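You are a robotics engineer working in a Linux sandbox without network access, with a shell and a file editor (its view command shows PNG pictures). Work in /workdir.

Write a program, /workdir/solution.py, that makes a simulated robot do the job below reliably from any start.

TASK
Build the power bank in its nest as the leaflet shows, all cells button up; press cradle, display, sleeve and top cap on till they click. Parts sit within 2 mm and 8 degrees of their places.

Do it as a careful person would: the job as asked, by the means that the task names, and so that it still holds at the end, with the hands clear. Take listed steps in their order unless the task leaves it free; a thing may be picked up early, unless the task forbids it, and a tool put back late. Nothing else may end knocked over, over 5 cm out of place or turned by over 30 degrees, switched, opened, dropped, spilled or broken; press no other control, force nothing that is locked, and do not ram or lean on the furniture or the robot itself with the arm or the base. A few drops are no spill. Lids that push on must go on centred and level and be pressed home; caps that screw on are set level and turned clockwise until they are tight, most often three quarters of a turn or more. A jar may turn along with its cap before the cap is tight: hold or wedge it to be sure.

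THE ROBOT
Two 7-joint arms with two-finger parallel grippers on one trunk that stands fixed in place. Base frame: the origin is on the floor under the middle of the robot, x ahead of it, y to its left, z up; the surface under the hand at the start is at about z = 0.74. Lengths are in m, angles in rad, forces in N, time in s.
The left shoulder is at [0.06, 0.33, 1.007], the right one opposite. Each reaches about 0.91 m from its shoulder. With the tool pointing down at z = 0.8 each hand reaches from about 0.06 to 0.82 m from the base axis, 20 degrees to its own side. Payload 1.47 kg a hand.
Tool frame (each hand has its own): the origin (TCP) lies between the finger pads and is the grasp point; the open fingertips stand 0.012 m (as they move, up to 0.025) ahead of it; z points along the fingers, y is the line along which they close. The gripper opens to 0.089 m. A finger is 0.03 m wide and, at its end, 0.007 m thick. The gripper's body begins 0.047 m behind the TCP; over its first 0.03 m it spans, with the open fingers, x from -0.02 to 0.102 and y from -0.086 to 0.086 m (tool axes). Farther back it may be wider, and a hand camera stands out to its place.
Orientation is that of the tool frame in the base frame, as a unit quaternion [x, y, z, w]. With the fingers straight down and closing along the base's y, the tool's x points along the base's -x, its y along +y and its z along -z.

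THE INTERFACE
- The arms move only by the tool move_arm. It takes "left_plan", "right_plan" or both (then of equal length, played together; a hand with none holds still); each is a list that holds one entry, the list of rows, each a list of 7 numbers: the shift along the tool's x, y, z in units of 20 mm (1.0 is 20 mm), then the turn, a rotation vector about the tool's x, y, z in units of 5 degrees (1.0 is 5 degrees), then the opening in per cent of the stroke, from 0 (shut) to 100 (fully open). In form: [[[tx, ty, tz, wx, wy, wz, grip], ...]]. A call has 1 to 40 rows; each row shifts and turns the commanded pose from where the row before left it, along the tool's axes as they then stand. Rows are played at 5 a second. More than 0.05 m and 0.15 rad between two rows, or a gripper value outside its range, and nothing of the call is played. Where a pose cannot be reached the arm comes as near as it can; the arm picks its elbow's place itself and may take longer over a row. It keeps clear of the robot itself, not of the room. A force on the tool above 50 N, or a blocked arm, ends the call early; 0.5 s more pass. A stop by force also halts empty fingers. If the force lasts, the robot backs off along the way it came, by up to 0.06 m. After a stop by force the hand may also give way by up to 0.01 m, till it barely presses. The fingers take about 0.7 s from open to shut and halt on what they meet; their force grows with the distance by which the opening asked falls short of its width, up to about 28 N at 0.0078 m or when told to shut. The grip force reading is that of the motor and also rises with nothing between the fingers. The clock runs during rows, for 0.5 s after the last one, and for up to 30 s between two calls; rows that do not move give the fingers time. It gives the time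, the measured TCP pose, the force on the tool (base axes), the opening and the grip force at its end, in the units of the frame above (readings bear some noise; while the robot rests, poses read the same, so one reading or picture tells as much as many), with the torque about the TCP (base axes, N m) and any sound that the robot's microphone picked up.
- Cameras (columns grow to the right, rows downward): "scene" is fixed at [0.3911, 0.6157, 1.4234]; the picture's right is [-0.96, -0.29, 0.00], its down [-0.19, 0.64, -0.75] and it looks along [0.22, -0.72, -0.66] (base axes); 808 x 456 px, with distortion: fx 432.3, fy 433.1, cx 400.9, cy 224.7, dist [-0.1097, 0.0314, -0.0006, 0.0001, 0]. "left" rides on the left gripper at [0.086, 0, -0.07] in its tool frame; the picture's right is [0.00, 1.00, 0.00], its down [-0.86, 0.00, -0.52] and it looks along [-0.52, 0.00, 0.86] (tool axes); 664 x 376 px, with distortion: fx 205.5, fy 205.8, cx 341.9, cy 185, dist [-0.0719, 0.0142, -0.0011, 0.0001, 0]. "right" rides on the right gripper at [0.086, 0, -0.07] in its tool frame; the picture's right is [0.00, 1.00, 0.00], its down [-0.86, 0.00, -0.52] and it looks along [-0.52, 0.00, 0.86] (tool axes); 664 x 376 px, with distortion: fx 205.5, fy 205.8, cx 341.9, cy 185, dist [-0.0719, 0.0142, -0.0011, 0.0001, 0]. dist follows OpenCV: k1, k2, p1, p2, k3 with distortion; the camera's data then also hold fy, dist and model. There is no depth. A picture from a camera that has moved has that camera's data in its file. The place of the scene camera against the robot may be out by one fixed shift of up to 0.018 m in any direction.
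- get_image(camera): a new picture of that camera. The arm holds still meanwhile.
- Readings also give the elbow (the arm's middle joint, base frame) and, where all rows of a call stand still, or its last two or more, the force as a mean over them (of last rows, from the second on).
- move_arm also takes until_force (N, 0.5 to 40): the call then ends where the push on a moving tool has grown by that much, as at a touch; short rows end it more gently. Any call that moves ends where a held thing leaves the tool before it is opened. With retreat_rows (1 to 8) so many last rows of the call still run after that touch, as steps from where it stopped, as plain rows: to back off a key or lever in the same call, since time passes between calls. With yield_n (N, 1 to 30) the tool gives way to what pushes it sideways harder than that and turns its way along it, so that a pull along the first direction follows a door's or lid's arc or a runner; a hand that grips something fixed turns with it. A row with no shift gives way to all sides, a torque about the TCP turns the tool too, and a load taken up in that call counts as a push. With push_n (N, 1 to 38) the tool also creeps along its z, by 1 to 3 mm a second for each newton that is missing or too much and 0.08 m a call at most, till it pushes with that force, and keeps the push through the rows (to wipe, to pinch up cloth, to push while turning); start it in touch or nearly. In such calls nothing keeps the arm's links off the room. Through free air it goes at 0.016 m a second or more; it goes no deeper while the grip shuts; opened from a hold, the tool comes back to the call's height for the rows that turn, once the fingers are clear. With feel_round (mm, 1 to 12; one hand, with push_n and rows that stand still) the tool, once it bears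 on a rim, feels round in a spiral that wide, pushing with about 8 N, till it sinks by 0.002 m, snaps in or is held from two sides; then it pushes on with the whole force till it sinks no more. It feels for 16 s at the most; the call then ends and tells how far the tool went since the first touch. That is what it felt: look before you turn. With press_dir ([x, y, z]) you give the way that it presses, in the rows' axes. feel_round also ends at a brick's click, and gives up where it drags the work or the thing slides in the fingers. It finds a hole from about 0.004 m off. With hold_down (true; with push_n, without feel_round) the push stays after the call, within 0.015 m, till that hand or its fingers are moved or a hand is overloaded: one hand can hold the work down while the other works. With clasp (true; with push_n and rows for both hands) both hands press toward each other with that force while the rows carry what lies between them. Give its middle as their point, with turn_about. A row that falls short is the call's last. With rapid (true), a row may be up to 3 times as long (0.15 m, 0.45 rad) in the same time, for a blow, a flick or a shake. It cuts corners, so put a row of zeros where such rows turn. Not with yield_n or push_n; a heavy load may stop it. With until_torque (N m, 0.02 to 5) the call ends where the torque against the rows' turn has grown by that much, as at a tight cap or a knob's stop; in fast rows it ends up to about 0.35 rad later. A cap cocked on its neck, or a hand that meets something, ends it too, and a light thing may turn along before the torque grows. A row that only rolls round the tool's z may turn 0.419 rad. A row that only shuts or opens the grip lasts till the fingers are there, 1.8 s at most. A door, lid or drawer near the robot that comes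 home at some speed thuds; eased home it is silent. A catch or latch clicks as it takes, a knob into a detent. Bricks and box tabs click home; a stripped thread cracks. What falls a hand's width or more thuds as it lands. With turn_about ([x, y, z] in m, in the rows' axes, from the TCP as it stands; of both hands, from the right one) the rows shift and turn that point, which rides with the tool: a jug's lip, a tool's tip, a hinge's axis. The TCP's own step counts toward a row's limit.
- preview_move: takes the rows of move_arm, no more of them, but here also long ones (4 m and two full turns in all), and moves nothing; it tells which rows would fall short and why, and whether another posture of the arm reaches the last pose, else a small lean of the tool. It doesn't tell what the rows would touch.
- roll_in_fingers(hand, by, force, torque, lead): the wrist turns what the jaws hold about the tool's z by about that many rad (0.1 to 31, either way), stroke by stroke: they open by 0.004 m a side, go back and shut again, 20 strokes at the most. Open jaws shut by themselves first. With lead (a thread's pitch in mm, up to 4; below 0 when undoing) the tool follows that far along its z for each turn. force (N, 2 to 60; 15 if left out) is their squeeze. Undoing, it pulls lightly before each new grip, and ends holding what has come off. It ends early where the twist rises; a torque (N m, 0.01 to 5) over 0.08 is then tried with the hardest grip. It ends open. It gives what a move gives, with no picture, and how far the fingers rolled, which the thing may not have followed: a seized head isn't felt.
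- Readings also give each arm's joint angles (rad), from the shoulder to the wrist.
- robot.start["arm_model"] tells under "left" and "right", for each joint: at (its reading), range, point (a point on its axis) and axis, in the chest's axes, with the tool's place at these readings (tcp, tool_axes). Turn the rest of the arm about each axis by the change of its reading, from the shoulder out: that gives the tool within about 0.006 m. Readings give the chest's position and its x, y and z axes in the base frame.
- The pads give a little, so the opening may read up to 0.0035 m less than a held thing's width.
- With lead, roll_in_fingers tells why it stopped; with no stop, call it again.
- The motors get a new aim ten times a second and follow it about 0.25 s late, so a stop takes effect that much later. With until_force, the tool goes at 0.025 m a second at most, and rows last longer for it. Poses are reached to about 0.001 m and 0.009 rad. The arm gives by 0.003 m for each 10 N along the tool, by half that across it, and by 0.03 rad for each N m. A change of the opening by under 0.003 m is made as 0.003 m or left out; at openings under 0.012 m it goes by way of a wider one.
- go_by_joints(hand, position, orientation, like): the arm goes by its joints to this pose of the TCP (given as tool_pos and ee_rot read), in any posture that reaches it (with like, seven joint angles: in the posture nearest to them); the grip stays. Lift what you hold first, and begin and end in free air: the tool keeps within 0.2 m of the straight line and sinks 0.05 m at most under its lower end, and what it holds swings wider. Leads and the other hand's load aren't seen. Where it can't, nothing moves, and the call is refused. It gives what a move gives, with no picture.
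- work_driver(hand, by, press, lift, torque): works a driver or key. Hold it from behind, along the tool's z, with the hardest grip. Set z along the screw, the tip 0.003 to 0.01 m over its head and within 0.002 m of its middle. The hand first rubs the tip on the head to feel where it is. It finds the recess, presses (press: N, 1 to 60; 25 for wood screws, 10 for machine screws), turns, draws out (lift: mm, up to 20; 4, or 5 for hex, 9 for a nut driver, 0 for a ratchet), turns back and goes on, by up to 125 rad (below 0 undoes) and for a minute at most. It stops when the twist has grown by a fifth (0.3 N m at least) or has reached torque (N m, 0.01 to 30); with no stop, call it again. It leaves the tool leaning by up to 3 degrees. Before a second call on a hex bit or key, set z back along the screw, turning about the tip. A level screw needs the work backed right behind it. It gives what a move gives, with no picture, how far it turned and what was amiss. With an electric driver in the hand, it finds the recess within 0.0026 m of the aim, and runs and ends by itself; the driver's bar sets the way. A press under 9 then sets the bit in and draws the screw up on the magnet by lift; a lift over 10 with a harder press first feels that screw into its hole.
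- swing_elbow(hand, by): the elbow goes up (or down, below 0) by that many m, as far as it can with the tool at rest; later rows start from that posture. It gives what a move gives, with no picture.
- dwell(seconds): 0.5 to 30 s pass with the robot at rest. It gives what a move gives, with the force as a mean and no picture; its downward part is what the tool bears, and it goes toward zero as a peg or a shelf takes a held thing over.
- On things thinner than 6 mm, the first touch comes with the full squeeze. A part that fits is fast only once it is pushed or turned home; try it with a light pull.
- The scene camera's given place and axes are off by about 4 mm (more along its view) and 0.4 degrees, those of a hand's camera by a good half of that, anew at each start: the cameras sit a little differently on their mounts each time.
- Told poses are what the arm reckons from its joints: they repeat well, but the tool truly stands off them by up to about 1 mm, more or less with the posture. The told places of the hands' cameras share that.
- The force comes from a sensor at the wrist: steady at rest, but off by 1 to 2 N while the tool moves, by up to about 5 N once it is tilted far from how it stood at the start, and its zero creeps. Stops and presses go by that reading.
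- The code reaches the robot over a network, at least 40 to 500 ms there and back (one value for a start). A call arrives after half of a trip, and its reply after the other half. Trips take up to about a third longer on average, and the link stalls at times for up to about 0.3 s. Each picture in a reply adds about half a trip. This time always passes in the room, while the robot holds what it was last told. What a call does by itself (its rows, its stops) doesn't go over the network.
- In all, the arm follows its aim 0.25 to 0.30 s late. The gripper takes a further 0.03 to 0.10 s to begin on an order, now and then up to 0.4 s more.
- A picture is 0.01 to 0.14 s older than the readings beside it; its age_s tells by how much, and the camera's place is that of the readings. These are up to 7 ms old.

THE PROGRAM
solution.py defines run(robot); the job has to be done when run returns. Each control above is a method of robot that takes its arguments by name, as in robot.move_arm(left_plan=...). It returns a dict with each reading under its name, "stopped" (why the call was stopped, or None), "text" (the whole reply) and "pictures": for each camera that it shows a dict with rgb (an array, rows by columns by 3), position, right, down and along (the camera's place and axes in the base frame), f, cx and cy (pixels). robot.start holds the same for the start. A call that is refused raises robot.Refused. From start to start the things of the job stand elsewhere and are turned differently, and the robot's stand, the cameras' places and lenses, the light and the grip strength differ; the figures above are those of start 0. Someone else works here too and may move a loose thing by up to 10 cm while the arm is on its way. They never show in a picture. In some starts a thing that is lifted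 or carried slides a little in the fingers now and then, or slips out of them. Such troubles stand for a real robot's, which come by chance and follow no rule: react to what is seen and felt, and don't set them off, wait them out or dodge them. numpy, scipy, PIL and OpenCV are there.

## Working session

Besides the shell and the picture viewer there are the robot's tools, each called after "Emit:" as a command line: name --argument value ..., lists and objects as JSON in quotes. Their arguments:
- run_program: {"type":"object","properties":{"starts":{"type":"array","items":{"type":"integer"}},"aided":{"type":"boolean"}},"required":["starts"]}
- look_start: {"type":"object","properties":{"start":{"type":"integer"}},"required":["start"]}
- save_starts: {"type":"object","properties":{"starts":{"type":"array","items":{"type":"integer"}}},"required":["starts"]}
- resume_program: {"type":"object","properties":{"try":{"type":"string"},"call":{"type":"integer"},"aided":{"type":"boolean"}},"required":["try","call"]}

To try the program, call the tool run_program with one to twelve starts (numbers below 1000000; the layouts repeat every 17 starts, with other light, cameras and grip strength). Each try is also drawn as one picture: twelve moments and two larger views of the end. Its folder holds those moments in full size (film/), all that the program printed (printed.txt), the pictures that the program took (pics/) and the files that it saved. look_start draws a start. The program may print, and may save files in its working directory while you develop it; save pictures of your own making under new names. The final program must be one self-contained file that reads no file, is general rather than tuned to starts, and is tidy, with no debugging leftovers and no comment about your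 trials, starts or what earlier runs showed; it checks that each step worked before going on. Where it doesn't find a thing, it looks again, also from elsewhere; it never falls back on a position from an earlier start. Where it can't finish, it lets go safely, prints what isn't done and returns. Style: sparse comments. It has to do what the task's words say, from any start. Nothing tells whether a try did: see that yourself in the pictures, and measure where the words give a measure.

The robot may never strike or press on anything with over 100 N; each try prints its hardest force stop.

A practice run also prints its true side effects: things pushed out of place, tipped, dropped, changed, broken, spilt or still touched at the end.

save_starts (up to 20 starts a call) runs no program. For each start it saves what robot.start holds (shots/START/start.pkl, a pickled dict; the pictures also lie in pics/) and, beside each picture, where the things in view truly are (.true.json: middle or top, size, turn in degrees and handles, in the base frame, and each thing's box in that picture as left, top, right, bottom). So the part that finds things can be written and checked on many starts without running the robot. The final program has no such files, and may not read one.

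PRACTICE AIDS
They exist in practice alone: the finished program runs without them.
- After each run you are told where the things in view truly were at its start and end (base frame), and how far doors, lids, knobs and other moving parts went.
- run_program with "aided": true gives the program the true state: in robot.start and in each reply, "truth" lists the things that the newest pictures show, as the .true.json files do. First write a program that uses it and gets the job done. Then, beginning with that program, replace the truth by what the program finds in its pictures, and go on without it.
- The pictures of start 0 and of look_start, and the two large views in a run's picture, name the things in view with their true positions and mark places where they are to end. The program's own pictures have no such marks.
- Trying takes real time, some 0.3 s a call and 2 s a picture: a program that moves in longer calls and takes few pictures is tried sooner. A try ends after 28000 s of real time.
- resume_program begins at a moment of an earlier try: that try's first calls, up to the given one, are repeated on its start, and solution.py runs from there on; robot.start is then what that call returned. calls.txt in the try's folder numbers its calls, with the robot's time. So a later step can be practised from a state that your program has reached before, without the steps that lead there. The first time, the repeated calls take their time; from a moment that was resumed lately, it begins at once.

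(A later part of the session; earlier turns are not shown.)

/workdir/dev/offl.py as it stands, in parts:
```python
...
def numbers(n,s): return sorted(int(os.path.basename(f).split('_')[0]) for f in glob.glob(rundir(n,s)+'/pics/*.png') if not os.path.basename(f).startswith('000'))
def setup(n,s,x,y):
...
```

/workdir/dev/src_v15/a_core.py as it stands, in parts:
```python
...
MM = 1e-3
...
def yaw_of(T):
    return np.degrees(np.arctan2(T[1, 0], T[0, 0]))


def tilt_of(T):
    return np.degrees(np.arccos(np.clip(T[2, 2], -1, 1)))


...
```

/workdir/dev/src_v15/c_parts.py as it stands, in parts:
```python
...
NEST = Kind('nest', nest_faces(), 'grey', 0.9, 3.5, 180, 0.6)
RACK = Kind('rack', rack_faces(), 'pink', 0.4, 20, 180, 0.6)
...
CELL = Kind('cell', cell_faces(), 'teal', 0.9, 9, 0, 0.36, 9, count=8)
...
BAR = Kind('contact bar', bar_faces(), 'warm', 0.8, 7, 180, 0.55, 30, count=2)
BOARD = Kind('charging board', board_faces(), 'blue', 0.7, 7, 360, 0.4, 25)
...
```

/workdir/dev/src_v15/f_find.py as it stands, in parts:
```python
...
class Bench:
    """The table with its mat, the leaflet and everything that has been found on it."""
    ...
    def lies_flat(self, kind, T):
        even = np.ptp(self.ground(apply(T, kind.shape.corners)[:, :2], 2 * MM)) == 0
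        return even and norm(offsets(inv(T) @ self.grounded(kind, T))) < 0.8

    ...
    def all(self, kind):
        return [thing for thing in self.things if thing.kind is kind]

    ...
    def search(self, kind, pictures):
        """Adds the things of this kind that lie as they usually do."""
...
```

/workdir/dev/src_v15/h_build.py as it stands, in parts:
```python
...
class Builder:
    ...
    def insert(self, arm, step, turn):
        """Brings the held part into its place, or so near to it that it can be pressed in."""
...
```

View /tmp/a.png

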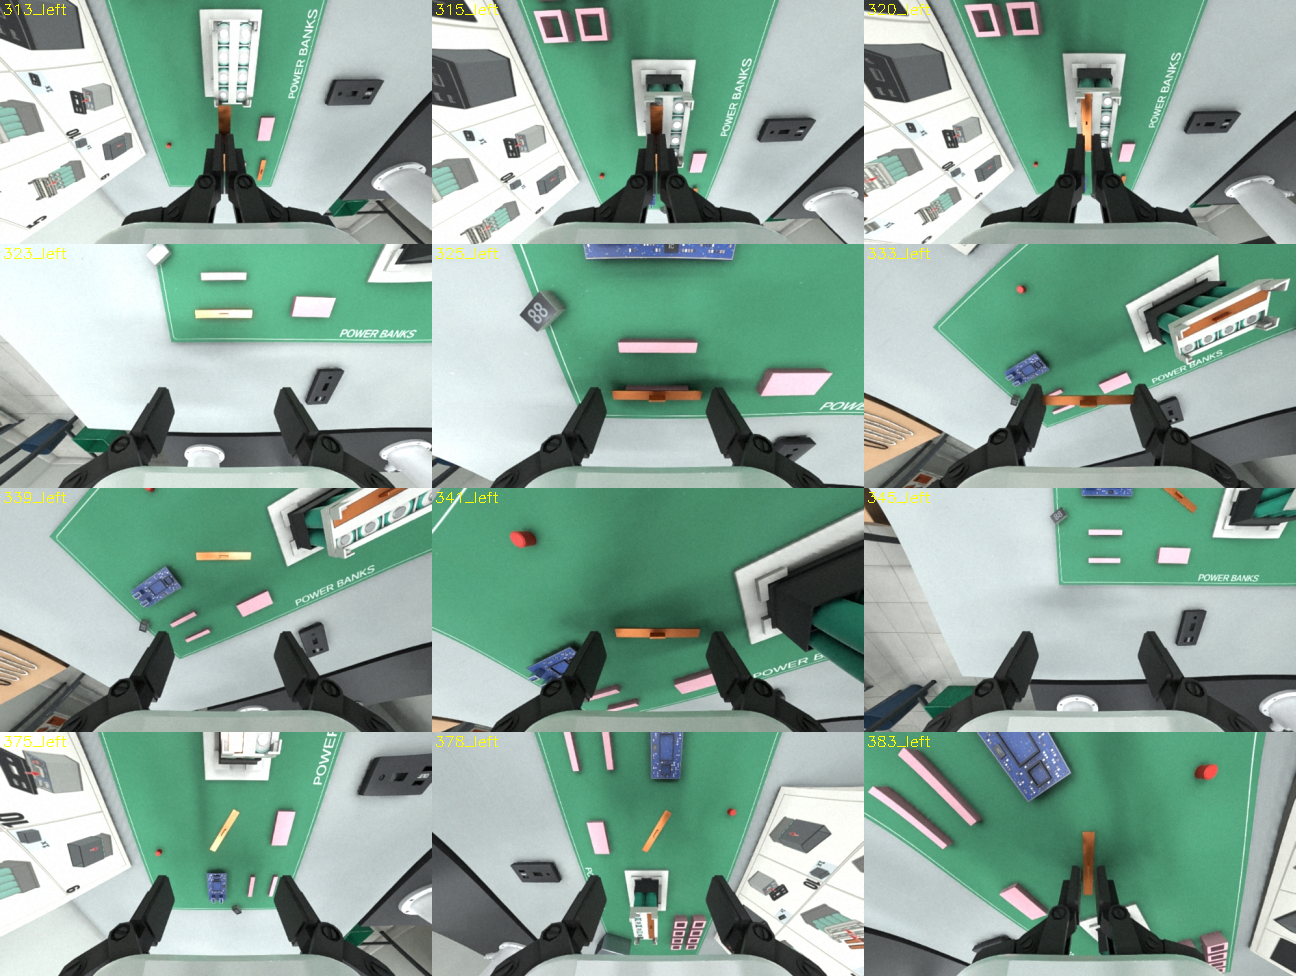

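```bash
cd /workdir; cat dev/offl.py; sed -n 1,260p src/f_find.py; grep -n "LOOK_ALIKES" -A8 src/c_parts.py; grep -n "^BAR\|^def bar" -A8 src/c_parts.py
```

```text
import sys; sys.path.insert(0,'/workdir/dev')
from st import *
def pic(n,s,no,mount=CAMERA,opening=STROKE,bias=0):
    fn=glob.glob(rundir(n,s)+'/pics/%03d_*.json'%no)[0]; j=json.load(open(fn)); j['rgb']=cv2.imread(fn[:-4]+'png')[:,:,::-1]
    p=Picture(j,pose(np.zeros(3)+bias)@told(j)@inv(CAMERA),mount,opening); p.side='left' if 'left' in fn else 'right'; p.no=no; return p
def numbers(n,s): return sorted(int(os.path.basename(f).split('_')[0]) for f in glob.glob(rundir(n,s)+'/pics/*.png') if not os.path.basename(f).startswith('000'))
def setup(n,s,x,y):
    f='/tmp/setup_%d_%d.pkl'%(n,s)
    B=Builder.__new__(Builder); B.bench=Bench.__new__(Bench); B.nest=Thing(NEST,shift(x,y,.746)@spin('z',-90)); B.bench.things=[B.nest]; B.bench.stands=[]
    class Ar: pass
    B.arms={h:Ar() for h in ('left','right')}
    if not os.path.exists(f):
        N=numbers(n,s); P=[pic(n,s,k) for k in N[:30]]
        V=[p for p in P[8:] if abs(abs(wrap(yaw_of(p.tool),360))-90)<3 and abs(p.tool[2,3]-.856)<.006 and norm(p.tool[:2,3]-(x,y))<.09][:4]
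        out={}
        for i,h in enumerate([V[0].side,V[2].side]):
            a=B.arms[h]; a.hand=h; own=[p for p in P[:8] if p.side==h]; views=V[2*i:2*i+2]
            B.calibrate(a,own); 
            for p in views: p.frame=p.tool@a.mount
            B.calibrate(a,own,views); seen=levelled(B.observe(B.nest,views,(3,3,3,0,0,1)).T)
            if not i: B.nest.T=seen
            out[h]=(a.mount,B.nest.T[:3,3]-seen[:3,3])
        pickle.dump((out,B.nest.T),open(f,'wb'))
    out,B.nest.T=pickle.load(open(f,'rb'))
    for h in out: B.arms[h].mount,B.arms[h].bias=out[h]
    B.stack=[Thing(BASE,B.nest.T)]
    for st in STEPS[:-1]: B.stack.append(Thing(st.kind,B.seat(st)))
    B.bench.things+=B.stack
    def get(no,opening=STROKE):
        h=pic(n,s,no).side; return pic(n,s,no,B.arms[h].mount,opening,B.arms[h].bias)
    return B,get


# ---------------------------------------------------------------- finding things

GRID = 2 * MM
AREA = np.dstack(np.meshgrid(np.arange(0.2, 0.88, GRID), np.arange(-0.56, 0.56, GRID)))
RAYS = np.dstack([*np.meshgrid(np.arange(-450, 450), np.arange(-250, 250)), np.full((500, 900), 200)]) / 800


def ramp(value, zero, one):
    return np.clip((value - zero) / (one - zero), 0, 1)


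def tones(colours):
    """How much each pixel looks like the named materials; the colours are balanced on the green mat."""
    total = colours.clip(0).sum(-1) + 0.03
    r, g, b = np.moveaxis((colours.clip(0) + 0.01) / total[..., None], -1, 0)
    glow, grey = np.log(total), ramp(np.maximum(np.maximum(r, g), b), 0.48, 0.41)
    return dict(mat=ramp(g, 0.45, 0.5), teal=ramp((b - r) / g, 0.34, 0.42) * ramp(g - b, 0.05, 0.12),
                red=ramp(r - g, 0.2, 0.4) * ramp(b, 0.27, 0.22), warm=ramp(r - b, 0.08, 0.2) * ramp(g - b, 0.02, 0.07),
                pink=ramp(r - g, 0.08, 0.16) * ramp(b - g, -0.02, 0.02), blue=ramp(b, 0.42, 0.5), grey=grey,
                pale=grey * ramp(glow, 0.6, 1.2), dark=grey * ramp(glow, 0.6, 0.1),
                black=ramp(g, 0.5, 0.44) * ramp(glow, -0.8, -1.4), dim=ramp(glow, -0.4, -0.8), glow=glow, green=4 * g,
                olive=ramp(r - b, 0.01, 0.04) * ramp(g - r, -0.01, 0.02))


class Thing:
    def __init__(self, kind, T):
        self.kind, self.T, self.lost, self.stuck, self.score = kind, T, False, 0, 0.0

    @property
    def middle(self):
        return apply(self.T, self.kind.shape.middle)

    @property
    def top(self):
        return np.r_[self.middle[:2], apply(self.T, self.kind.shape.corners)[:, 2].max()]

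    def turn_over(self):
        self.T = self.kind.turned(self.T, spin('y', 180))

    def take_after(self, poses):
        """A thing that looks the same on its head is taken to have kept the end up that it had in the first pose."""
        if self.kind in (BUTTON, SLEEVE) and self.T[:3, 2] @ (UP / 2 + sum(T[:3, 2] for T in poses[:1])) < 0:
            self.turn_over()


@functools.cache
def dots(kind):
    """Points spread over a kind's faces."""
    points = []
    for a, b, c, d in kind.shape.quads:
        u, v = (np.linspace(0, 1, min(int(norm(side) / (1.5 * MM)) + 2, 90)) for side in (b - a, d - a))
        u, v = u[:, None, None], v[:, None]
        points.append(((1 - v) * (a + u * (b - a)) + v * (d + u * (c - d))).reshape(-1, 3))
    points = np.concatenate(points)
    points = points[np.argsort(-np.abs(points - kind.shape.middle).sum(1))]
    return points[np.unique(np.round(points / (3.5 * MM)), axis=0, return_index=True)[1]]


def dots_of(things):
    return np.concatenate([np.zeros((0, 3))] + [apply(thing.T, dots(thing.kind)) for thing in things])


def quads_of(things):
    return np.concatenate([np.zeros((0, 4, 3))] + [apply(thing.T, thing.kind.shape.quads) for thing in things])


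def merged(things, T):
    """The things as one shape at T."""
    return Shape([(corners, thing.kind.name + shade) for thing in things for corners, (_, shade)
                  in zip(apply(inv(T) @ thing.T, thing.kind.shape.quads) / MM, thing.kind.shape.faces)])


def balanced(picture):
    light = blur(picture.light, 0.7)
    green = (light[..., 1] > 2 * light[..., 0]) & (light[..., 1] > 1.3 * light[..., 2])
    if green.mean() > 0.04:
        return light * np.float32([0.137, 0.55, 0.31]) / np.median(light[green], 0)
    return light * 0.8 / np.median(light[:len(light) // 2], (0, 1))


class View:
    """What a picture shows apart from the hand and the things that are known already."""

    def __init__(self, picture, known):
        self.picture, self.colours = picture, balanced(picture)
        self.near = self.draw(np.concatenate([picture.hand, quads_of(known)]))

    def draw(self, quads):
        near = rasterize(apply(inv(self.picture.frame), quads), 200, 450, 250, 900, 500)[1]
        return cv2.dilate(near.astype(np.float32), np.ones((5, 5)))

    def locate(self, rays):
        """Where points of the camera's frame lie among the RAYS, and how well they are seen."""
        depth = np.maximum(rays[..., 2], 1e-3)
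        spots = (rays[..., :2] / depth[..., None] * 200 + (450, 250)).astype(np.float32)
        free = cv2.remap(self.near, spots, None, cv2.INTER_NEAREST) * (depth + 3 * MM) < 1
        return spots, (free * (0.25 ** 2 / np.einsum('...i,...i', rays, rays)) ** 3).astype(np.float32)

    def at(self, points):
        """Tones at these points, and how well they are seen."""
        rays = apply(inv(self.picture.frame), points)
        colours, inside = self.picture.sample(rays, self.colours)
        return tones(colours), inside * self.locate(rays)[1]


def nearest(views, thing):
    """The pictures that show a thing best."""
    worth = [view.at(apply(thing.T, thing.kind.shape.corners)[None])[1].mean() for view in views]
    return [views[i].picture for i in np.argsort(worth)[::-1][:3] if worth[i] > 0.05 * max(worth)]


class Traces:
    """Where the views have a kind's colour and differ from the first pictures: from -1 for no to 1 for yes."""

    def __init__(self, bench, kind, views):
        def without(things, others):
            return [t for t in things
                    if not any(o.kind is t.kind and norm(o.middle - t.middle) < 5 * MM for o in others)]

        self.bench, self.kind, self.maps = bench, kind, {}
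        gone, come = quads_of(without(bench.at_first, bench.things)), quads_of(without(bench.things, bench.at_first))
        mat = np.array([flat(*(bench.mat + [[0.005], [-0.005]]).T.flat, bench.table + MAT, '')[0][0]])
        for view, earlier in itertools.product(views, bench.first_pictures):
            step = inv(earlier.frame) @ view.picture.frame
            if norm(offsets(step)) < 8:
                now, inside = view.picture.sample(RAYS, view.colours)
                then, tone = earlier.sample(apply(step, RAYS), balanced(earlier))[0], tones(now)
                ratio = np.log((now.clip(0) + 0.03) / (then.clip(0) + 0.03))
                shadow = blur(ratio.mean(2, keepdims=True).clip(-1, 0), 3)
                change = np.linalg.norm(np.where(view.near[..., None], 2 * (ratio - shadow), ratio) @ VIVID, axis=2)
                bared = 0.4 + 0.6 * (view.draw(mat) > 0) * (view.near == 0)
                unknown = grow(view.draw(gone) > 0, 3) | (earlier is view.picture)
                change = np.where(view.draw(come), 0.45, np.where(unknown, bared, ramp(change, 0.3, 0.7)))
                colour = (tone[kind.tone] + tone['grey'] * (kind.tone in ('pale', 'dark'))
                          + tone['dim'] * (kind is SLEEVE) + tone['olive'] * (kind is BOARD))
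                self.maps[view] = (inside * (2 * change * np.minimum(colour, 1) - 1)).astype(np.float32)
        face = np.array([(1, a, b) for a in (-0.75, -0.25, 0.25, 0.75) for b in (-0.75, -0.25, 0.25, 0.75)])
        box = np.concatenate([np.roll(side * face, axis, 1) for axis in range(3) for side in (-1, 1)])
        self.box, self.patches = box * kind.size / 2, np.trunc(box) * kind.size.prod() / kind.size / 32

    def cover(self, middles, turns):
        """How much of the outlines of the kind's box at these poses lies on traces, and how much beside them."""
        points = (middles[:, None] + self.box @ turns.transpose(0, 2, 1)).astype(np.float32)
        yes = no = np.full(len(middles), 1e-9)
        for view in sorted(self.maps, key=lambda view: norm(view.picture.frame[:3, 3] - middles[0]))[:4]:
            spots, weight = view.locate(apply(inv(view.picture.frame), points))
            weight = weight ** 0.25
            area = np.abs(unit(middles[0] - view.picture.frame[:3, 3]) @ turns @ self.patches.T)
            seen = area * weight * cv2.remap(self.maps[view], spots, None, cv2.INTER_LINEAR)
            yes, no = yes + seen.clip(0).sum(1), no - seen.clip(None, 0).sum(1)
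        return yes, no

    def seeds(self):
        size, slices = self.kind.size, []
        heights = self.bench.ground(AREA[::2, ::2]) + size.min() / 2 + np.reshape((0, 0.02, 0.05, 0.085), (4, 1, 1))
        for z in heights:
            trace, total = 0, 0.3
            for view, image in self.maps.items():
                spots, weight = view.locate(apply(inv(view.picture.frame), np.dstack([AREA[::2, ::2], z])))
                seen = cv2.remap(image, spots, None, cv2.INTER_LINEAR)
                trace, total = trace + weight ** 0.25 * seen.clip(0), total + weight ** 0.25 * np.abs(seen)
            share = (trace / total) ** 2
            slices.append(blur(share, np.median(size) / 6 / GRID) - 0.9 * blur(share, size.max() / 3 / GRID))
        for spot in peaks(np.max(slices, 0).clip(0) ** 0.5, 5, 0.3 * size.max() + 0.004):
            yield np.r_[AREA[::2, ::2][spot], heights[(np.argmax(slices, 0)[spot], *spot)]]

    def guesses(self):
        """Breeds poses that cover the traces, one brood for each side that may be up."""
        random, size = np.random.default_rng(0), self.kind.size
        known = dots_of(self.bench.things + self.bench.stands)
        for seed in self.seeds() if self.maps else ():
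            floor, broods = self.bench.ground(seed[:2], margin=-0.03), []
            under = np.linalg.norm(known[:, :2] - seed[:2], axis=1) < size.max() / 2
            perch = known[under, 2].max(initial=floor + 2 * MM)
            for rest in (UPRIGHT, ON_SIDE, ON_END)[:3 if self.kind.period else 2]:
                turns = Rotation.from_rotvec(np.outer(random.uniform(0, 7, 1200), UP)).as_matrix() @ rest[0][:3, :3]
                middles = seed + random.normal(0, size.max() / 6, (1200, 3)) * (1, 1, 0.5)
                for spread in (1, 1, 1, 0.7, 0.7, 0.5, 0.5, 0.3, 0):
                    depth = np.abs(turns[:, 2]) @ size / 2
                    middles[:, 2] = np.clip(middles[:, 2] - depth, floor - 2 * MM, perch) + depth
                    yes, no = self.cover(middles, turns)
                    worth = yes * (1 - 0.1 * np.arccos(np.abs(turns[:, 2]).max(1) - 1e-9)) - 0.6 * no
                    best = np.repeat(np.argsort(-worth)[:50], 12)
                    noise = random.normal(0, spread, (600, 6)) * (np.arange(600) % 12 > 0)[:, None]
                    middles = middles[best] + noise[:, :3] * size.max() / 25
                    turns = Rotation.from_rotvec(0.13 * noise[:, 3:]).as_matrix() @ turns[best]
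                broods.append((worth.max(), pose(middles[0], turns[0])))
            yield [T @ flip @ pose(-self.kind.shape.middle) for worth, T in broods for flip in UPRIGHT + HALF_TURNS
                   if all(worth >= other - 0.4 * abs(other) for other, _ in broods)]

    def share(self, T):
        yes, no = self.cover(apply(T, [self.kind.shape.middle]), T[None, :3, :3])
        return yes[0] / (yes[0] + no[0])


def slice_through(views, z):
    """Tones and edge directions on a surface of height z, averaged over the views."""
    sums, total = {}, 0.003
    for view in views:
        seen, weight = view.at(np.dstack([AREA, np.broadcast_to(z, AREA.shape[:2])]))
        weight = cv2.erode(weight, np.ones((3, 3)))
        slopes = [cv2.Sobel(seen[name], -1, 1, 0) + 1j * cv2.Sobel(seen[name], -1, 0, 1) for name in ('glow', 'green')]
        edge = sum(s * s for s in slopes) / (sum(np.abs(s) ** 2 for s in slopes) + 0.1)
        for name, value in dict(seen, cos=edge.real, sin=edge.imag).items():
            sums[name] = sums.get(name, 0) + value * weight
        total = total + weight
    return {name: (value / total).astype(np.float32) for name, value in sums.items()}


def peaks(score, count, spacing):
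    score = score.copy()
    for _ in range(count):
        row, column = np.unravel_index(score.argmax(), score.shape)
        if score[row, column] < 0.15:
            return
        yield row, column
        cv2.circle(score, (int(column), int(row)), int(spacing / GRID), 0, -1)


def outline_scores(layers, kind, size):
    """For each spot, how well an oblong of that size and the kind's tone suits, and at which turn."""
    n = int(norm(size[:2]) / 2 / GRID) + 5
    spots = (np.arange(-n, n + 1) + 1j * np.arange(-n, n + 1)[:, None]) * GRID
    best, turn = np.zeros(layers['glow'].shape, np.float32), np.zeros(layers['glow'].shape)
    padded = [fft.next_fast_len(side + 2 * n, True) for side in best.shape]
    spectra = {name: fft.rfft2(layers.get(name, layers[kind.tone]), padded) for name in ('tone', 'cos', 'sin')}

    def mean(weights, **factors):
        product = sum(spectra[name] * fft.rfft2((factor * weights / weights.sum()).astype(np.float32), padded)
                      for name, factor in factors.items())
        return fft.irfft2(product, padded)[n:n + best.shape[0], n:n + best.shape[1]]

    for yaw in np.arange(0, 180, 5 if n > 15 else 15):
        local, facing = spots * np.exp(-1j * np.radians(yaw)), np.exp(2j * np.radians(yaw))
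        x, y = np.abs(local.real) - size[0] / 2, np.abs(local.imag) - size[1] / 2
        out = np.maximum(x, y)
        inside, outside = mean(out < -GRID / 2, tone=1), mean((out > GRID) & (out < 4 * GRID), tone=1)
        edges = np.minimum(*(mean(np.exp(-(out / GRID) ** 2) * (s * x > s * y),
                                  cos=s * facing.real, sin=s * facing.imag) for s in (-1, 1)))
        score = np.minimum(inside / kind.share, 1) ** 2 * (edges + 0.5 * (inside - outside))
        turn[score > best] = yaw
        best = np.maximum(best, score)
    return best, turn


class Bench:
    """The table with its mat, the leaflet and everything that has been found on it."""

    def __init__(self, pictures):
        self.table, self.things, self.stands, self.decoys, self.failed = 0.74, [], [], [], []
        self.first_pictures, self.at_first = pictures, []
        views = [View(picture, []) for picture in pictures]
        green = slice_through(views, self.table + MAT)['mat'] > 0.5
        outlines, _ = cv2.findContours(cv2.morphologyEx(green.astype(np.uint8), cv2.MORPH_CLOSE, np.ones((5, 5))),
                                       cv2.RETR_EXTERNAL, cv2.CHAIN_APPROX_NONE)
        rim = AREA[0, 0] + max(outlines, key=cv2.contourArea)[:, 0] * GRID
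        middle = (rim.min(0) + rim.max(0)) / 2
        self.mat = np.array([[self.commonest(rim[side * (rim[:, i] - middle[i]) > 0, i]) for i in (0, 1)]
162:LOOK_ALIKES = {PLATE: FLIPPED, CRADLE: FLIPPED, CELL: FLIPPED, SPACER: FLIPPED, BOARD: HALF_TURNS, CAP: HALF_TURNS,
163-               DISPLAY: FLIPPED + ON_SIDE, BUTTON: [spin('z', yaw) @ spin('y', 90) for yaw in range(0, 180, 45)],
164-               SLEEVE: [spin('y', 90)]}
165-KINDS = (NEST, RACK, CELL, BOARD, BAR, BUTTON, SPACER, PLATE, CRADLE, SLEEVE, CAP, DISPLAY)
61:def bar_faces():
62-    return prism(oblong(0, 0, 39, 4.95), 0, 1.15, 'bar') + prism(oblong(0, 0, 6.9, 1.1), 1.15, 7.6, 'bar')
63-
64-
65-def board_faces():
66-    faces = prism(oblong(0, 0, 38.7, 18.35), 0, 1.6, 'border') + lid(oblong(0, 0, 38.2, 17.85), 1.62, 'board')
67-    for y in (-8, 8):
68-        faces += prism(oblong(-26, y, 7.05, 3.35), 1.6, 11.8, 'port') + lid(oblong(-26, y, 6.55, 2.85), 11.82, 'mouth')
69-    for x, half_x, half_y in ((6, 12.35, 7.3), (28.9, 4.87, 4.87)):
--
154:BAR = Kind('contact bar', bar_faces(), 'warm', 0.8, 7, 180, 0.55, 30, count=2)
155-BOARD = Kind('charging board', board_faces(), 'blue', 0.7, 7, 360, 0.4, 25)
156-DISPLAY = Kind('display', display_faces(), 'grey', 0.8, 10, 180, 0.35, 24, TUMBLES)
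157-BUTTON = Kind('button', button_faces(), 'red', 0.6, 8, 0, 0.5, 35, (UPRIGHT, ON_SIDE[:1]))
158-SLEEVE = Kind('sleeve', sleeve_faces(), 'grey', 0.9, 82, 180, 0.5, 7, (ON_SIDE[:1], UPRIGHT, ON_END[:1]))
159-CAP = Kind('top cap', cap_faces(), 'dark', 0.8, 13, 360, 0.45, 20, TUMBLES[:3])
160-STANDS = {kind: Kind('stand', prism(oblong(0, 0, *kind.size[:2] / MM * 0.35), -STAND / MM, 0, 'stand'))
161-          for kind in (PLATE, BAR, BOARD)}
162-LOOK_ALIKES = {PLATE: FLIPPED, CRADLE: FLIPPED, CELL: FLIPPED, SPACER: FLIPPED, BOARD: HALF_TURNS, CAP: HALF_TURNS,
```

```bash
cd /workdir; sed -n 260,486p src/f_find.py; grep -n "def still_suits" -A14 src/g_plan.py; grep -n "^PINCHES" -B6 -A22 src/g_plan.py; grep -n "def shuffle" -A22 src/g_plan.py;  grep -n "def lay" -A22 src/g_plan.py
```

```text
        self.mat = np.array([[self.commonest(rim[side * (rim[:, i] - middle[i]) > 0, i]) for i in (0, 1)]
                             for side in (-1, 1)])
        self.leaflet = self.find_leaflet(slice_through(views, self.table))

    @staticmethod
    def commonest(values):
        return values[np.argmax((np.abs(values - values[:, None]) < GRID / 2).sum(1))]

    def find_leaflet(self, layers):
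        """The leaflet's foot is the long step from dull to bright behind the mat."""
        glow, green = layers['glow'], layers['mat']
        step = (np.roll(glow, -1, 1) - np.roll(glow, 1, 1)).clip(-0.4, 0.4) * (1 - np.roll(green, 2, 1))
        step[np.abs(AREA[..., 0] - self.mat[1, 0] - 0.03) > 0.05] = 0
        best = (-1, None)
        for yaw in np.arange(-10, 10.1, 0.5):
            line = np.zeros((211, 41), np.float32)
            line[np.arange(211), np.round(20 - (np.arange(211) - 105) * np.tan(np.radians(yaw))).astype(int)] = 1
            score = cv2.filter2D(step, -1, line, borderType=cv2.BORDER_CONSTANT)
            if score.max() > best[0]:
                best = score.max(), shift(*AREA.reshape(-1, 2)[score.argmax()], self.table) @ spin('z', yaw)
        return Thing(LEAFLET, best[1])

    def ground(self, xy, soft=1e-6, margin=0.0):
        inside = np.minimum(xy - self.mat[0], self.mat[1] - xy).min(-1) + margin
        return self.table + MAT * ramp(inside, -soft, soft)

    def grounded(self, kind, T):
        """T made level and put on the ground, or on a stand."""
        middle = apply(T, kind.shape.middle)
        level = levelled(pose(middle, T[:3, :3]), 60) @ pose(-kind.shape.middle)
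        gap = apply(level, kind.shape.corners)[:, 2].min() - self.ground(middle[:2])
        near = not self.stands or any(norm((stand.middle - middle)[:2]) < 0.03 for stand in self.stands)
        return raised(level, STAND * (kind in STANDS and near and gap > STAND / 2) - gap)

    def settled(self, kind, T):
        level = self.grounded(kind, T)
        change = offsets(inv(T) @ level)
        return level if norm(change[:3]) < 3.7 and norm(change[3:]) < 2.5 else T

    def lies_flat(self, kind, T):
        even = np.ptp(self.ground(apply(T, kind.shape.corners)[:, :2], 2 * MM)) == 0
        return even and norm(offsets(inv(T) @ self.grounded(kind, T))) < 0.8

    def unrest(self, kind, T):
        """How unlikely it is that a thing lies like this: sunk into something, or with nothing to bear it."""
        points, middle = apply(T, dots(kind)), apply(T, kind.shape.middle)
        gaps = points[:, 2] - self.ground(points[:, :2], 3 * MM)
        others = dots_of(self.around(middle))
        touching = cKDTree(others).query(points, distance_upper_bound=4.5 * MM)[0] < 1
        core = (kind.size / 2 - 2.6 * MM) * (1 if kind.period else (0.75, 0.75, 1)) * (kind in (CELL, DISPLAY, BUTTON))
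        pierced = (np.abs(apply(inv(T), others) - kind.shape.middle) < core).all(1).any()
        feet = (points - middle)[(gaps < 3 * MM) | touching, :2]
        overhang = -(feet @ np.transpose(circle(0, 0, 1))).max(0, initial=-1).min()
        return ramp(-gaps.min(), 2 * MM, 6 * MM) + ramp(overhang, 0, 6 * MM) + 2 * pierced

    def novelty(self, thing, pictures):
        """The share of the edges round a thing that it explains and the other things do not."""
        others = [other for other in self.around(thing.middle) if other is not thing]
        shapes, left = (merged(others + [thing], thing.T), merged(others, thing.T)), np.ones(2)
        for picture in pictures:
            window = Window(picture, thing.kind.shape, thing.T)
            window.valid &= grow(window.draw(quads_of([thing]), 1)[1] > window.draw(quads_of(others), 1)[1], 4)
            both, bare = (window.compare(shape, thing.T) or dict(left=0, whole=0) for shape in shapes)
            left += both['left'], bare['left'] + both['whole'] - bare['whole']
        return 1 - left[0] / left[1]

    def ceiling(self, carried):
        """The height above which the way is free."""
        tops = [thing.top[2] for thing in self.things if thing is not carried and not thing.lost]
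        return max(tops + [self.table + MAT + CELL.size[2]]) + 0.02

    def has_room_for(self, tool):
        """Whether the hand keeps to the table's width."""
        return np.abs(gripper_corners(tool, STROKE / 2)[:, 1] - self.mat[:, 1].mean()).max() < 0.52

    def all(self, kind):
        return [thing for thing in self.things if thing.kind is kind]

    def around(self, point):
        return [other for other in self.things + self.stands if norm(other.middle - point) < 0.18] + [self.leaflet]

    def missing(self):
        return [kind for kind in KINDS if len(self.all(kind)) < kind.count]

    def outline_guesses(self, kind, rests, views):
        size = np.abs(rests[0][:3, :3]) @ kind.size
        ground = self.ground(AREA, max(size[:2]) / 2)
        layers = slice_through(views, ground + (kind.level if rests is UPRIGHT else size[2]))
        score, turn = outline_scores(layers, kind, size)
        turns = (0, 90) if kind is SLEEVE and rests is not UPRIGHT else (0, 180) if kind.period == 360 else (0,)
        for spot in peaks(score, 5, min(size[:2]) / 2 + 0.008):
            middle = shift(*AREA[spot], ground[spot] + size[2] / 2)
            yield (score[spot] * (1 if rests is kind.rests[0] else 0.85),
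                   [middle @ spin('z', turn[spot] + yaw) @ rest @ pose(-kind.shape.middle)
                    for yaw in turns for rest in rests])

    def cell_guesses(self, views):
        """Teal spots near the ground, each with the rod through it that is teal in all views; then pale tops."""
        ground = self.ground(AREA, 0.005)
        score = blur(slice_through(views, ground + 0.012)['teal'] ** 2
                     + 0.5 * slice_through(views, ground + 0.04)['teal'] ** 2, 2.5)
        turns = np.array([spin('z', yaw) @ spin('y', tilt) for tilt in range(0, 91, 15)
                          for yaw in (range(0, 360, 15) if tilt else [0])])
        probes = [(x, y, z) for z in (-26, -13, 0, 13, 26) for x, y in circle(0, 0, 4.5, 4)]
        probes = np.array(probes + [(x, y, 32) for x, y in circle(0, 0, 4.5, 4)]) * MM
        shifts = np.array(list(itertools.product(range(-30, 31, 3), range(-30, 31, 3), [0]))) * MM
        axes = turns[:, :3, 2]
        for spot in peaks(score, 4, 0.014):
            foot = np.r_[AREA[spot], ground[spot]]
            middles = foot + shifts[:, None] + np.outer(0.0325 * axes[:, 2] + 0.009 * np.hypot(*axes[:, :2].T), UP)
            aside = np.linalg.norm(np.cross(middles - foot - 0.012 * UP, axes), axis=2)
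            near = aside < 0.007 + 0.007 * axes[:, 2] ** 50
            middles, chosen = middles[near], turns[np.nonzero(near)[1]]
            seen = [view.at(middles[:, None] + probes @ chosen[:, :3, :3].transpose(0, 2, 1)) for view in views]
            teal, pale = (sum(tone[name] * w ** 0.3 for tone, w in seen) / (sum(w ** 0.3 for _, w in seen) + 0.1)
                          for name in ('teal', 'pale'))
            stance, teal = np.digitize(chosen[:, 2, 2], (0.01, 0.99)), teal[:, :-4].mean(1)
            worth = teal * (1 + 0.7 * pale[:, -4:].mean(1) * (stance == 2))
            best = [i for i in (np.argmax(worth * (stance == k)) for k in range(3)) if worth[i] > worth.max() - 0.2]
            yield teal.max(), [pose(middles[i]) @ chosen[i] @ flip @ pose(-CELL.shape.middle)
                               for i in best for flip in UPRIGHT + FLIPPED]
        tops = slice_through(views, ground + CELL.size[2])['pale']
        for spot in peaks(blur(tops, 1.5) - 1.5 * blur(tops, 6), 2, 0.014):
            yield 0.4, [shift(*AREA[spot], ground[spot])]

    def guesses(self, kind, views, rests):
        return self.cell_guesses(views) if kind is CELL else self.outline_guesses(kind, rests, views)

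    def views(self, pictures):
        return [View(picture, self.things + self.stands + [self.leaflet]) for picture in pictures]

    def examine(self, kind, poses, views, tumbled=False):
        """The best fit from these poses in the nearest views; a thing that has tumbled is tried in other ways too."""
        pictures = nearest(views, Thing(kind, poses[0]))
        zooms, cover = (0.5, 1.0) if kind.size.max() > 0.05 else (1.0,), quads_of(self.things)

        def attempt(T, pictures, zooms, rounds, free=tumbled):
            leeway = (5, 5, 5, 15, 15, 15) if free else (5, 5, 4, 8, 8, 8)
            if not free and self.lies_flat(kind, T):
                leeway = (5, 5, 5 if kind in STANDS and not self.stands else 0.3 if tumbled else 1, 0.5, 0.5, 8)
            match = fit(kind.shape, T, pictures, leeway, zooms, cover, rounds)
            match.T, match.score = kind.unrolled(match.T), match.score * min(1, match.contrast / kind.contrast)
            if tumbled and rounds > 4:
                match.score = min(match.score, (match.score + 2 * self.novelty(Thing(kind, match.T), pictures)) / 2.5)
                match.score -= 0.02 * free + 0.15 * self.unrest(kind, match.T)
            return match

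        def sift(poses):
            if len(poses) > 4:
                rough = sorted((attempt(T, pictures[:2], zooms[:1], 4) for T in poses), key=lambda match: -match.score)
                poses = [match.T for match in rough[:3]]
            return [attempt(T, pictures, zooms, 8) for T in poses]

        best, random = Match(kind.shape, poses[0], []), np.random.default_rng(len(views))
        if not tumbled:
            return best_of(sift(poses))
        while True:
            matches = sift(poses)
            matches.append(attempt(self.grounded(kind, best_of(matches).T), pictures, zooms, 8, free=False))
            before, best = best, best_of([best, *matches])
            if best.score < before.score + 0.02:
                return best
            scatter = np.repeat([kind.size.max() / 40, 0.2], 3)
            turns = [twist(random.normal(0, scatter)) for _ in range(8)] + HALF_TURNS + ON_SIDE + ON_END
            poses = [kind.turned(best.T, turn) for turn in turns]

    def is_taken(self, thing):
        return any(norm(other.middle - thing.middle) < 0.008 for other in self.all(thing.kind))

    def follow(self, nest, pictures):
        """Moves all things along with the nest if the mat under them has slid."""
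        others = [thing for thing in self.things if thing is not nest]
        match = fit(NEST.shape, nest.T, nearest(self.views(pictures), nest), (5, 5, 0, 0, 0, 2), cover=quads_of(others))
        log('  follow', round(float(match.score), 2), offsets(inv(nest.T) @ match.T), quiet=norm((match.T - nest.T)[:2, 3]) < 1.5 * MM)
        if match.score > NEST.good / 2 and norm((match.T - nest.T)[:2, 3]) > 2 * MM:
            correction = match.T @ inv(nest.T)
            for thing in self.things + self.stands:
                thing.T = correction @ thing.T

    def confirm(self, thing, views):
        """Adds a thing if it is seen where it is thought to lie."""
        kind, pictures = thing.kind, nearest(views, thing)
        match = fit(kind.shape, thing.T, pictures, (2, 2, 1, 1, 1, 3), cover=quads_of(self.things))
        seen = Thing(kind, match.T)
        log('  confirm', kind.name, round(float(match.score), 2), round(self.novelty(seen, pictures), 2), offsets(inv(thing.T) @ match.T), quiet=True)
        if (match.score > kind.good - 0.08 and norm(seen.middle - thing.middle) < 4 * MM and not match.reversed
                and self.novelty(seen, pictures) > kind.good / 2):
            self.things.append(thing)

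    def search(self, kind, pictures):
        """Adds the things of this kind that lie as they usually do."""
        while kind in self.missing():
            views, best = self.views(pictures), (0, None)
            for hint, poses in self.guesses(kind, views, kind.rests[0]):
                if 0.9 * hint < best[0]:
                    continue
                match = self.examine(kind, poses, views)
                thing = Thing(kind, self.settled(kind, match.T))
                log('  found', kind.name, round(float(hint), 2), round(float(match.score), 2), thing.middle / MM, round(tilt_of(thing.T)), quiet=True)
                if match.score > kind.good and hint * match.score > best[0] and not self.is_taken(thing):
                    best = hint * match.score, thing
                    if kind.count > 1 and match.score > 0.55:
                        break
            if not best[1]:
                return
            self.things.append(best[1])

    def likeliest(self, kind, pictures, hunches):
        """Where a missing thing of this kind seems to be, however it lies."""
        views, best = self.views(pictures), (0.1, None)
        traces = Traces(self, kind, views)
        guesses = [*traces.guesses(), *(poses for rests in kind.rests for _, poses in self.guesses(kind, views, rests))]
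        guesses = [(max(map(traces.share, poses)), poses) for poses in guesses]
        guesses += [(max(traces.share(T), 0.7), [T]) for T in hunches if self.unrest(kind, T) < 1]
        for share, poses in sorted(guesses, key=lambda guess: -guess[0]):
            weight = min(1, 0.3 + share)
            if share < 0.25 or best[0] > weight * (kind.good + 0.2):
                break
            if best[1] and best[0] > kind.good and norm(Thing(kind, poses[0]).middle - best[1].middle) < 3 * MM:
                continue
            match = self.examine(kind, poses, views, tumbled=True)
            thing = Thing(kind, match.T)
            doubt = 0.2 * sum(d.kind is kind and norm(d.middle - thing.middle) < 0.012 for d in self.decoys)
            log('  likely', kind.name, round(float(share), 2), round(float(match.score), 2), thing.middle / MM, round(tilt_of(thing.T)), len(poses), quiet=True)
            if weight * (match.score - doubt) > best[0] and not self.is_taken(thing):
                best = weight * (match.score - doubt), thing
        return best[1]
94:def still_suits(grasp, before, now):
95-    change = offsets(inv(before @ grasp.hold) @ now @ grasp.hold)
96-    return norm(change[:3]) < 6 and norm(change[3:]) < 10
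97-
98-
99-def wrist_cost(joints):
100-    return 0.5 * (joints[6] / 2) ** 4 + 0.1 * joints[6] ** 2
101-
102-
103-def cost_of(grasps):
104-    return sum(grasp.cost for grasp in grasps) if grasps else np.inf
105-
106-
107-Grasp = collections.namedtuple('Grasp', 'cost arm hold width opening goal')
108-
6-HEADINGS = np.array([(1, 0), (2, 1), (1, 1), (1, 2), (0, 1), (-1, 2), (-1, 1), (-2, 1)])
7-STANDOFF = shift(-0.04, 0, -0.09)
8-SIDES, ENDS, ALL_ROUND = np.eye(4), spin('z', 90), [spin('z', yaw) for yaw in range(0, 180, 15)]
9-
10-# Where the jaws may close along y (mm): frame, half length, lowest and highest z, width, depth of a good bite, cost.
11-# The fingertips must reach past the edges of thin parts, hence the lowest z under these.
12:PINCHES = {
13-    PLATE: [(SIDES, 39, -1.8, 1, 38.4, 2.8, 0), (ENDS, 19, -1.8, 1, 79, 2.8, 15)]
14-           + [(spin('x', roll), 39, -3.4, 1, 38.3, 4.4, 3) for roll in (-5, 5)],
15-    CRADLE: [(SIDES, 41, 0, 28, 42.3, 12, 0), (ENDS, 21, 0, 28, 83, 12, 4)],
16-    CELL: [(frame, 0, 0, 64.2, 18.4, 12, 0) for frame in ALL_ROUND]
17-          + [(frame @ shift(z=0.0326) @ spin('x', 90), 3, -3, 3, 65.3, 6, 12) for frame in (SIDES, ENDS)],
18-    SPACER: [(SIDES, 41, 0, 10.4, 42.3, 8, 0), (ENDS, 20, 0, 10.4, 83, 8, 4)],
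19-    BAR: [(SIDES, 7, 1, 7.6, 2.1, 4.8, 0), (ENDS, 5, -2, 1.2, 78.3, 3.2, 15)],
20-    BOARD: [(SIDES, 38, -4, 1.7, 36.8, 5.7, 0), (shift(-0.026), 7, 4, 11.8, 22.7, 7, 9)],
21-    DISPLAY: [(SIDES, 12, 0, 9.5, 14, 6, 0), (ENDS, 7, 0, 9.5, 24, 6, 0.2)],
22-    BUTTON: [(frame, 0, 0, 10, 8.7, 6.5, 0) for frame in ALL_ROUND],
23-    SLEEVE: [(SIDES, 43, 0, 82, 46.8, 20, 0), (shift(z=0.041) @ spin('x', 90), 43, -23, 23, 82, 15, 4)]
24-            + [(shift(x) @ ENDS, 22, 0, 82, 1.8, 9, 30) for x in (-0.0429, 0.0429)],
25-    CAP: [(SIDES, 43, 4, 13, 46.8, 7, 0)],
26-}
27-
28-
29-@functools.cache
30-def holds(kind):
31-    """Ways to hold a kind: tool poses in its frame, jaw widths, and costs that favour a deep, central bite."""
32-    found = []
33-    for frame, half, low, high, width, depth, price in PINCHES[kind]:
34-        x, level = (a.ravel() for a in np.meshgrid(np.arange(-half, half + 0.1), np.arange(high, low - 0.2, -0.1)))
258:    def shuffle(self):
259-        """A grasp that at least brings the thing to an open place: upright, or else where it can be stood up next."""
260-        now = self.T[2, :3]
261-        sides = [*np.eye(3)[:2], *-np.eye(3)[:2]] if self.kind.period else [unit(now * (1, 1, 0) + 1e-9)]
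262-        best, limit = [], np.inf
263-        for up in (UP, *sides, -UP):
264-            size = self.kind.size
265-            steady = np.abs(up) @ size < 4 * size.min() or abs(up[2]) == 1
266-            if steady and up @ now > -0.6 and 40 * (1 - up[2]) < limit:
267-                places = self.free_places(pose(R=Rotation.align_vectors([UP], [up])[0].as_matrix()))
268-                grasps = self.lay(places if abs(up[2]) == 1 else self.handiest(places))
269-                if cost_of(grasps) + 40 * (1 - up[2]) < limit:
270-                    best, limit = grasps, cost_of(grasps) + 40 * (1 - up[2])
271-        return best
272-
273-    def slide_way(self):
274-        """Ends of the straight legs on which the plate can be slid lengthwise, round other things, till it stands
275-        out over the mat's near edge."""
276-        area, pitch = AREA[::2, ::2], 2 * GRID
277-        spots = np.round((self.points[:, :2] - area[0, 0]) / pitch).astype(int).clip(0, np.array(area.shape[1::-1]) - 1)
278-        heights = np.zeros(area.shape[:2])
279-        np.maximum.at(heights, (spots[:, 1], spots[:, 0]), self.points[:, 2] - self.bench.table - MAT)
280-        near = (np.arange(-26, 27) + 1j * np.arange(-26, 27)[:, None]) * pitch
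193:    def lay(self, places):
194-        """A grasp that lays the thing down. A small one may have to be let go a little over its place, since the
195-        fingers' corners stand out beyond it."""
196-        return self.best(places) or self.best(places * int(self.kind.small), 0.02)
197-
198-    def takings(self):
199-        """Grasps of the thing where it is, whatever becomes of it."""
200-        for arm in self.arms:
201-            if arm.load is self.thing:
202-                return [Grasp(0, arm, inv(arm.held), arm.width, min(arm.width + 0.006, STROKE), None)]
203-        found = []
204-        for hold, width, cost in self.ranked(self.T):
205-            if len(found) < 250 and min(self.strain(arm, self.T, hold) for arm in self.arms) < np.inf:
206-                squeeze, opening = self.squeeze(hold, width)
207-                grasps = [Grasp(cost + squeeze + self.strain(arm, self.T, hold), arm, hold, width, opening, None)
208-                          for arm in self.arms]
209-                found += [grasp for grasp in grasps if grasp.cost < np.inf]
210-        return sorted(found, key=lambda grasp: grasp.cost)
211-
212-    def meeting(self, first, second):
213-        """Cost and pose of the thing in the air where both hands can hold it."""
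214-        key = first.arm, *np.round(np.r_[first.hold[:3, :3], second.hold[:3, :3]], 2).flat
215-        if key not in self.strains:
```

```bash
cd /workdir; cat > /tmp/r1.py <<'E'
import sys; sys.path.insert(0,'/workdir/dev')
from offl import *
B,get=setup(64,172,0.57,0.016)
N=numbers(64,172)
P=[get(k) for k in N[:8]]
bench=Bench(P)
for kind in (NEST,RACK,CELL,BOARD,BAR):
    bench.search(kind,P)
for t in bench.all(BAR): print(t.middle/MM, tilt_of(t.T), yaw_of(t.T), bench.lies_flat(BAR,t.T))
E
python3 /tmp/r1.py 2>&1 | grep -v "cell\|rack" | tail -20; sed -n 60,193p src/g_plan.py
```

```text
[531.11  270.175 757.8  ] 0.0 89.92028182666172 True
[486.162 270.07  757.8  ] 8.537736462515939e-07 89.965359725291 True
    boxes = [((-x, min(s * y0, s * y1), tip + z0), (x, max(s * y0, s * y1), tip + z1))
             for x, y0, y1, z0, z1 in jaw for s in (-1, 1)]
    boxes += [((-22, -50, -77), (22, 50, -47)), ((-62, -50, -290), (68, 50, -75)), ((68, -22, -110), (118, 22, -58))]
    return np.array(boxes) * MM


def gripper_corners(tool, opening):
    return apply(tool, gripper_boxes(opening)[:, list(itertools.product((0, 1), repeat=3)), range(3)].reshape(-1, 3))


def clearance(tool, opening, points):
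    boxes = gripper_boxes(opening)
    points = apply(inv(tool), points)
    points = points[((points > boxes.min((0, 1)) - 0.02) & (points < boxes.max((0, 1)) + 0.02)).all(1)][:, None]
    outside = np.maximum(boxes[:, 0] - points, points - boxes[:, 1]).clip(0)
    return np.sqrt(np.einsum('ijk,ijk->ij', outside, outside).min(initial=0.02 ** 2))


def apart(*grasps):
    """How near the grippers come to each other when they share a thing, at the most."""
    a, b = (grasp.hold[:3, :3].T for grasp in grasps)
    axes = np.r_[a, b, np.cross(a[:, None], b).reshape(-1, 3)]
    axes /= np.linalg.norm(axes, axis=1, keepdims=True) + 1e-6
    a, b = (np.r_[gripper_corners(grasp.hold, grasp.width), gripper_corners(grasp.hold, grasp.opening)]
            .reshape(-1, 8, 3) @ axes.T for grasp in grasps)
    return np.maximum(a.min(1)[:, None] - b.max(1), b.min(1) - a.max(1)[:, None]).max(2).min()


def backed_off(tool, opening, kind, T):
    """The tool drawn back along its fingers until they are over the thing at T."""
    tips = gripper_corners(tool, opening)[:32, 2].min()
    return tool @ shift(z=(apply(T, kind.shape.corners)[:, 2].max() + 0.007 - tips) / tool[2, 2])


def still_suits(grasp, before, now):
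    change = offsets(inv(before @ grasp.hold) @ now @ grasp.hold)
    return norm(change[:3]) < 6 and norm(change[3:]) < 10


def wrist_cost(joints):
    return 0.5 * (joints[6] / 2) ** 4 + 0.1 * joints[6] ** 2


def cost_of(grasps):
    return sum(grasp.cost for grasp in grasps) if grasps else np.inf


Grasp = collections.namedtuple('Grasp', 'cost arm hold width opening goal')


class Planner:
    """Chooses how to take a thing that lies at T."""

    def __init__(self, bench, arms, thing, T=None):
        self.bench, self.arms, self.thing, self.kind = bench, arms, thing, thing.kind
        self.T, self.ceiling, self.strains = thing.T if T is None else T, bench.ceiling(thing), {}
        others = [other for other in bench.things + [bench.leaflet] if other is not thing]
        others += [stand for stand in bench.stands if norm((stand.T - self.T)[:3, 3]) > 4 * MM]
        self.points = dots_of(others)

    def over_ground(self, tool, opening, margin=0.003):
        corners = gripper_corners(tool, opening)
        corners = np.linspace(corners, corners[np.arange(len(corners)) ^ 4], 7).reshape(-1, 3)
        return (corners[:, 2] - self.bench.ground(corners[:, :2], margin=margin)).min()

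    def crowding(self, T, hold, opening, least):
        """Cost of the gripper's way to the thing at T; infinite if it comes nearer to anything than `least`."""
        tool = T @ hold
        floor, away = self.over_ground(tool, opening), backed_off(tool, opening, self.kind, T)
        if (floor < 0.4 * MM or not self.bench.has_room_for(away)
                or clearance(hold, opening, dots(self.kind)) < 1.2 * MM):
            return np.inf
        points, room = self.points[np.abs(self.points - tool[:3, 3] + 0.08 * tool[:3, 2]).max(1) < 0.22], np.inf
        for stage in (tool, (tool + away) / 2, away, raised(away, 0.025)):
            room = min(room, clearance(stage, opening, points))
            if room < least:
                return np.inf
        brink = self.over_ground(tool, opening, 0.012)
        return 4 * ramp(room, 6 * least, 0) ** 2 + 2 * ramp(brink, 3 * MM, 0) ** 2 + 7 * (brink < 0.4 * MM)

    def reaches(self, arm, T, tool):
        """Whether the arm reaches the tool's pose at the thing, and the pose from which it comes down to it."""
        away = backed_off(tool, 0.0, self.kind, T) if tool[2, 2] < -0.4 else tool
        above = raised(away, max(0, self.ceiling - gripper_corners(away, 0.0)[:, 2].min()))
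        return arm.chain.solve(tool) is not None and arm.chain.solve(above, 0.005) is not None

    def strain(self, arm, T, hold):
        """Cost of the arm's posture at a hold, and high enough over it to carry the thing."""
        tool = T @ hold
        key = arm, *np.round(tool[:3] * (20, 20, 20, 100)).flat
        if key not in self.strains:
            rise = self.ceiling - apply(T, self.kind.shape.corners)[:, 2].min()
            across = -arm.side * (tool[1, 3] - 0.15 * tool[1, 2])
            joints = arm.chain.solve(raised(tool, max(rise, 0) + 0.015)) if across < 0.17 else None
            failed = sum(norm(offsets(inv(other) @ tool)) < 25 for other in self.bench.failed)
            self.strains[key] = np.inf if joints is None or not self.reaches(arm, T, tool) else (
                wrist_cost(joints) + 0.3 * joints[4] ** 2 + ramp(across, -0.15, 0.15) + failed ** 3)
        return self.strains[key]

    def ranked(self, *places):
        """The holds that lean little at all these places, each with its width and cost, the cheapest first."""
        poses, widths, costs = holds(self.kind)
        for place in places:
            lean = np.degrees(np.arccos(np.clip(-poses[:, :3, 2] @ place[2, :3], -1, 1)))
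            costs = np.where((lean < 62) & (np.abs(poses[:, :3, 1] @ place[2, :3]) < 0.7),
                             costs + (lean / (22 if place is self.T else 18)) ** 2 + 5 * (lean > 52), np.inf)
        return [(poses[i], widths[i], costs[i]) for i in np.argsort(costs) if costs[i] < np.inf]

    def squeeze(self, hold, width):
        """Cost of getting the open jaws round the thing where it lies, and their opening."""
        if self.over_ground(self.T @ hold, width) < -MM:
            return np.inf, STROKE
        openings = min(width + 0.011, STROKE), min(width + 0.005, STROKE)
        return min((self.crowding(self.T, hold, opening, 1.5 * MM) + 0.7 * i, opening)
                   for i, opening in enumerate(openings))

    def best(self, goals, drop=0.0):
        """A cheap grasp that brings the thing to one of the goals, which all have the same side up."""
        best = Grasp(np.inf, *[None] * 5)
        for tried, (hold, width, cost) in enumerate(self.ranked(self.T, goals[0]) if goals else ()):
            if cost + 0.7 + tried / 400 >= best.cost:
                break
            if cost + 0.3 + min(self.strain(arm, self.T, hold) for arm in self.arms) >= best.cost:
                continue
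            squeeze, opening = self.squeeze(hold, width)
            for arm, goal in itertools.product(self.arms, goals):
                total = cost + squeeze + self.strain(arm, self.T, hold)
                total += self.strain(arm, goal, hold) if total < best.cost else 0
                total += self.crowding(raised(goal, drop), hold, width + 0.004, 0.4 * MM) if total < best.cost else 0
                if total < best.cost:
                    best = Grasp(total, arm, hold, width, opening, goal)
        return [best] if best.arm else []

    def lay(self, places):
```

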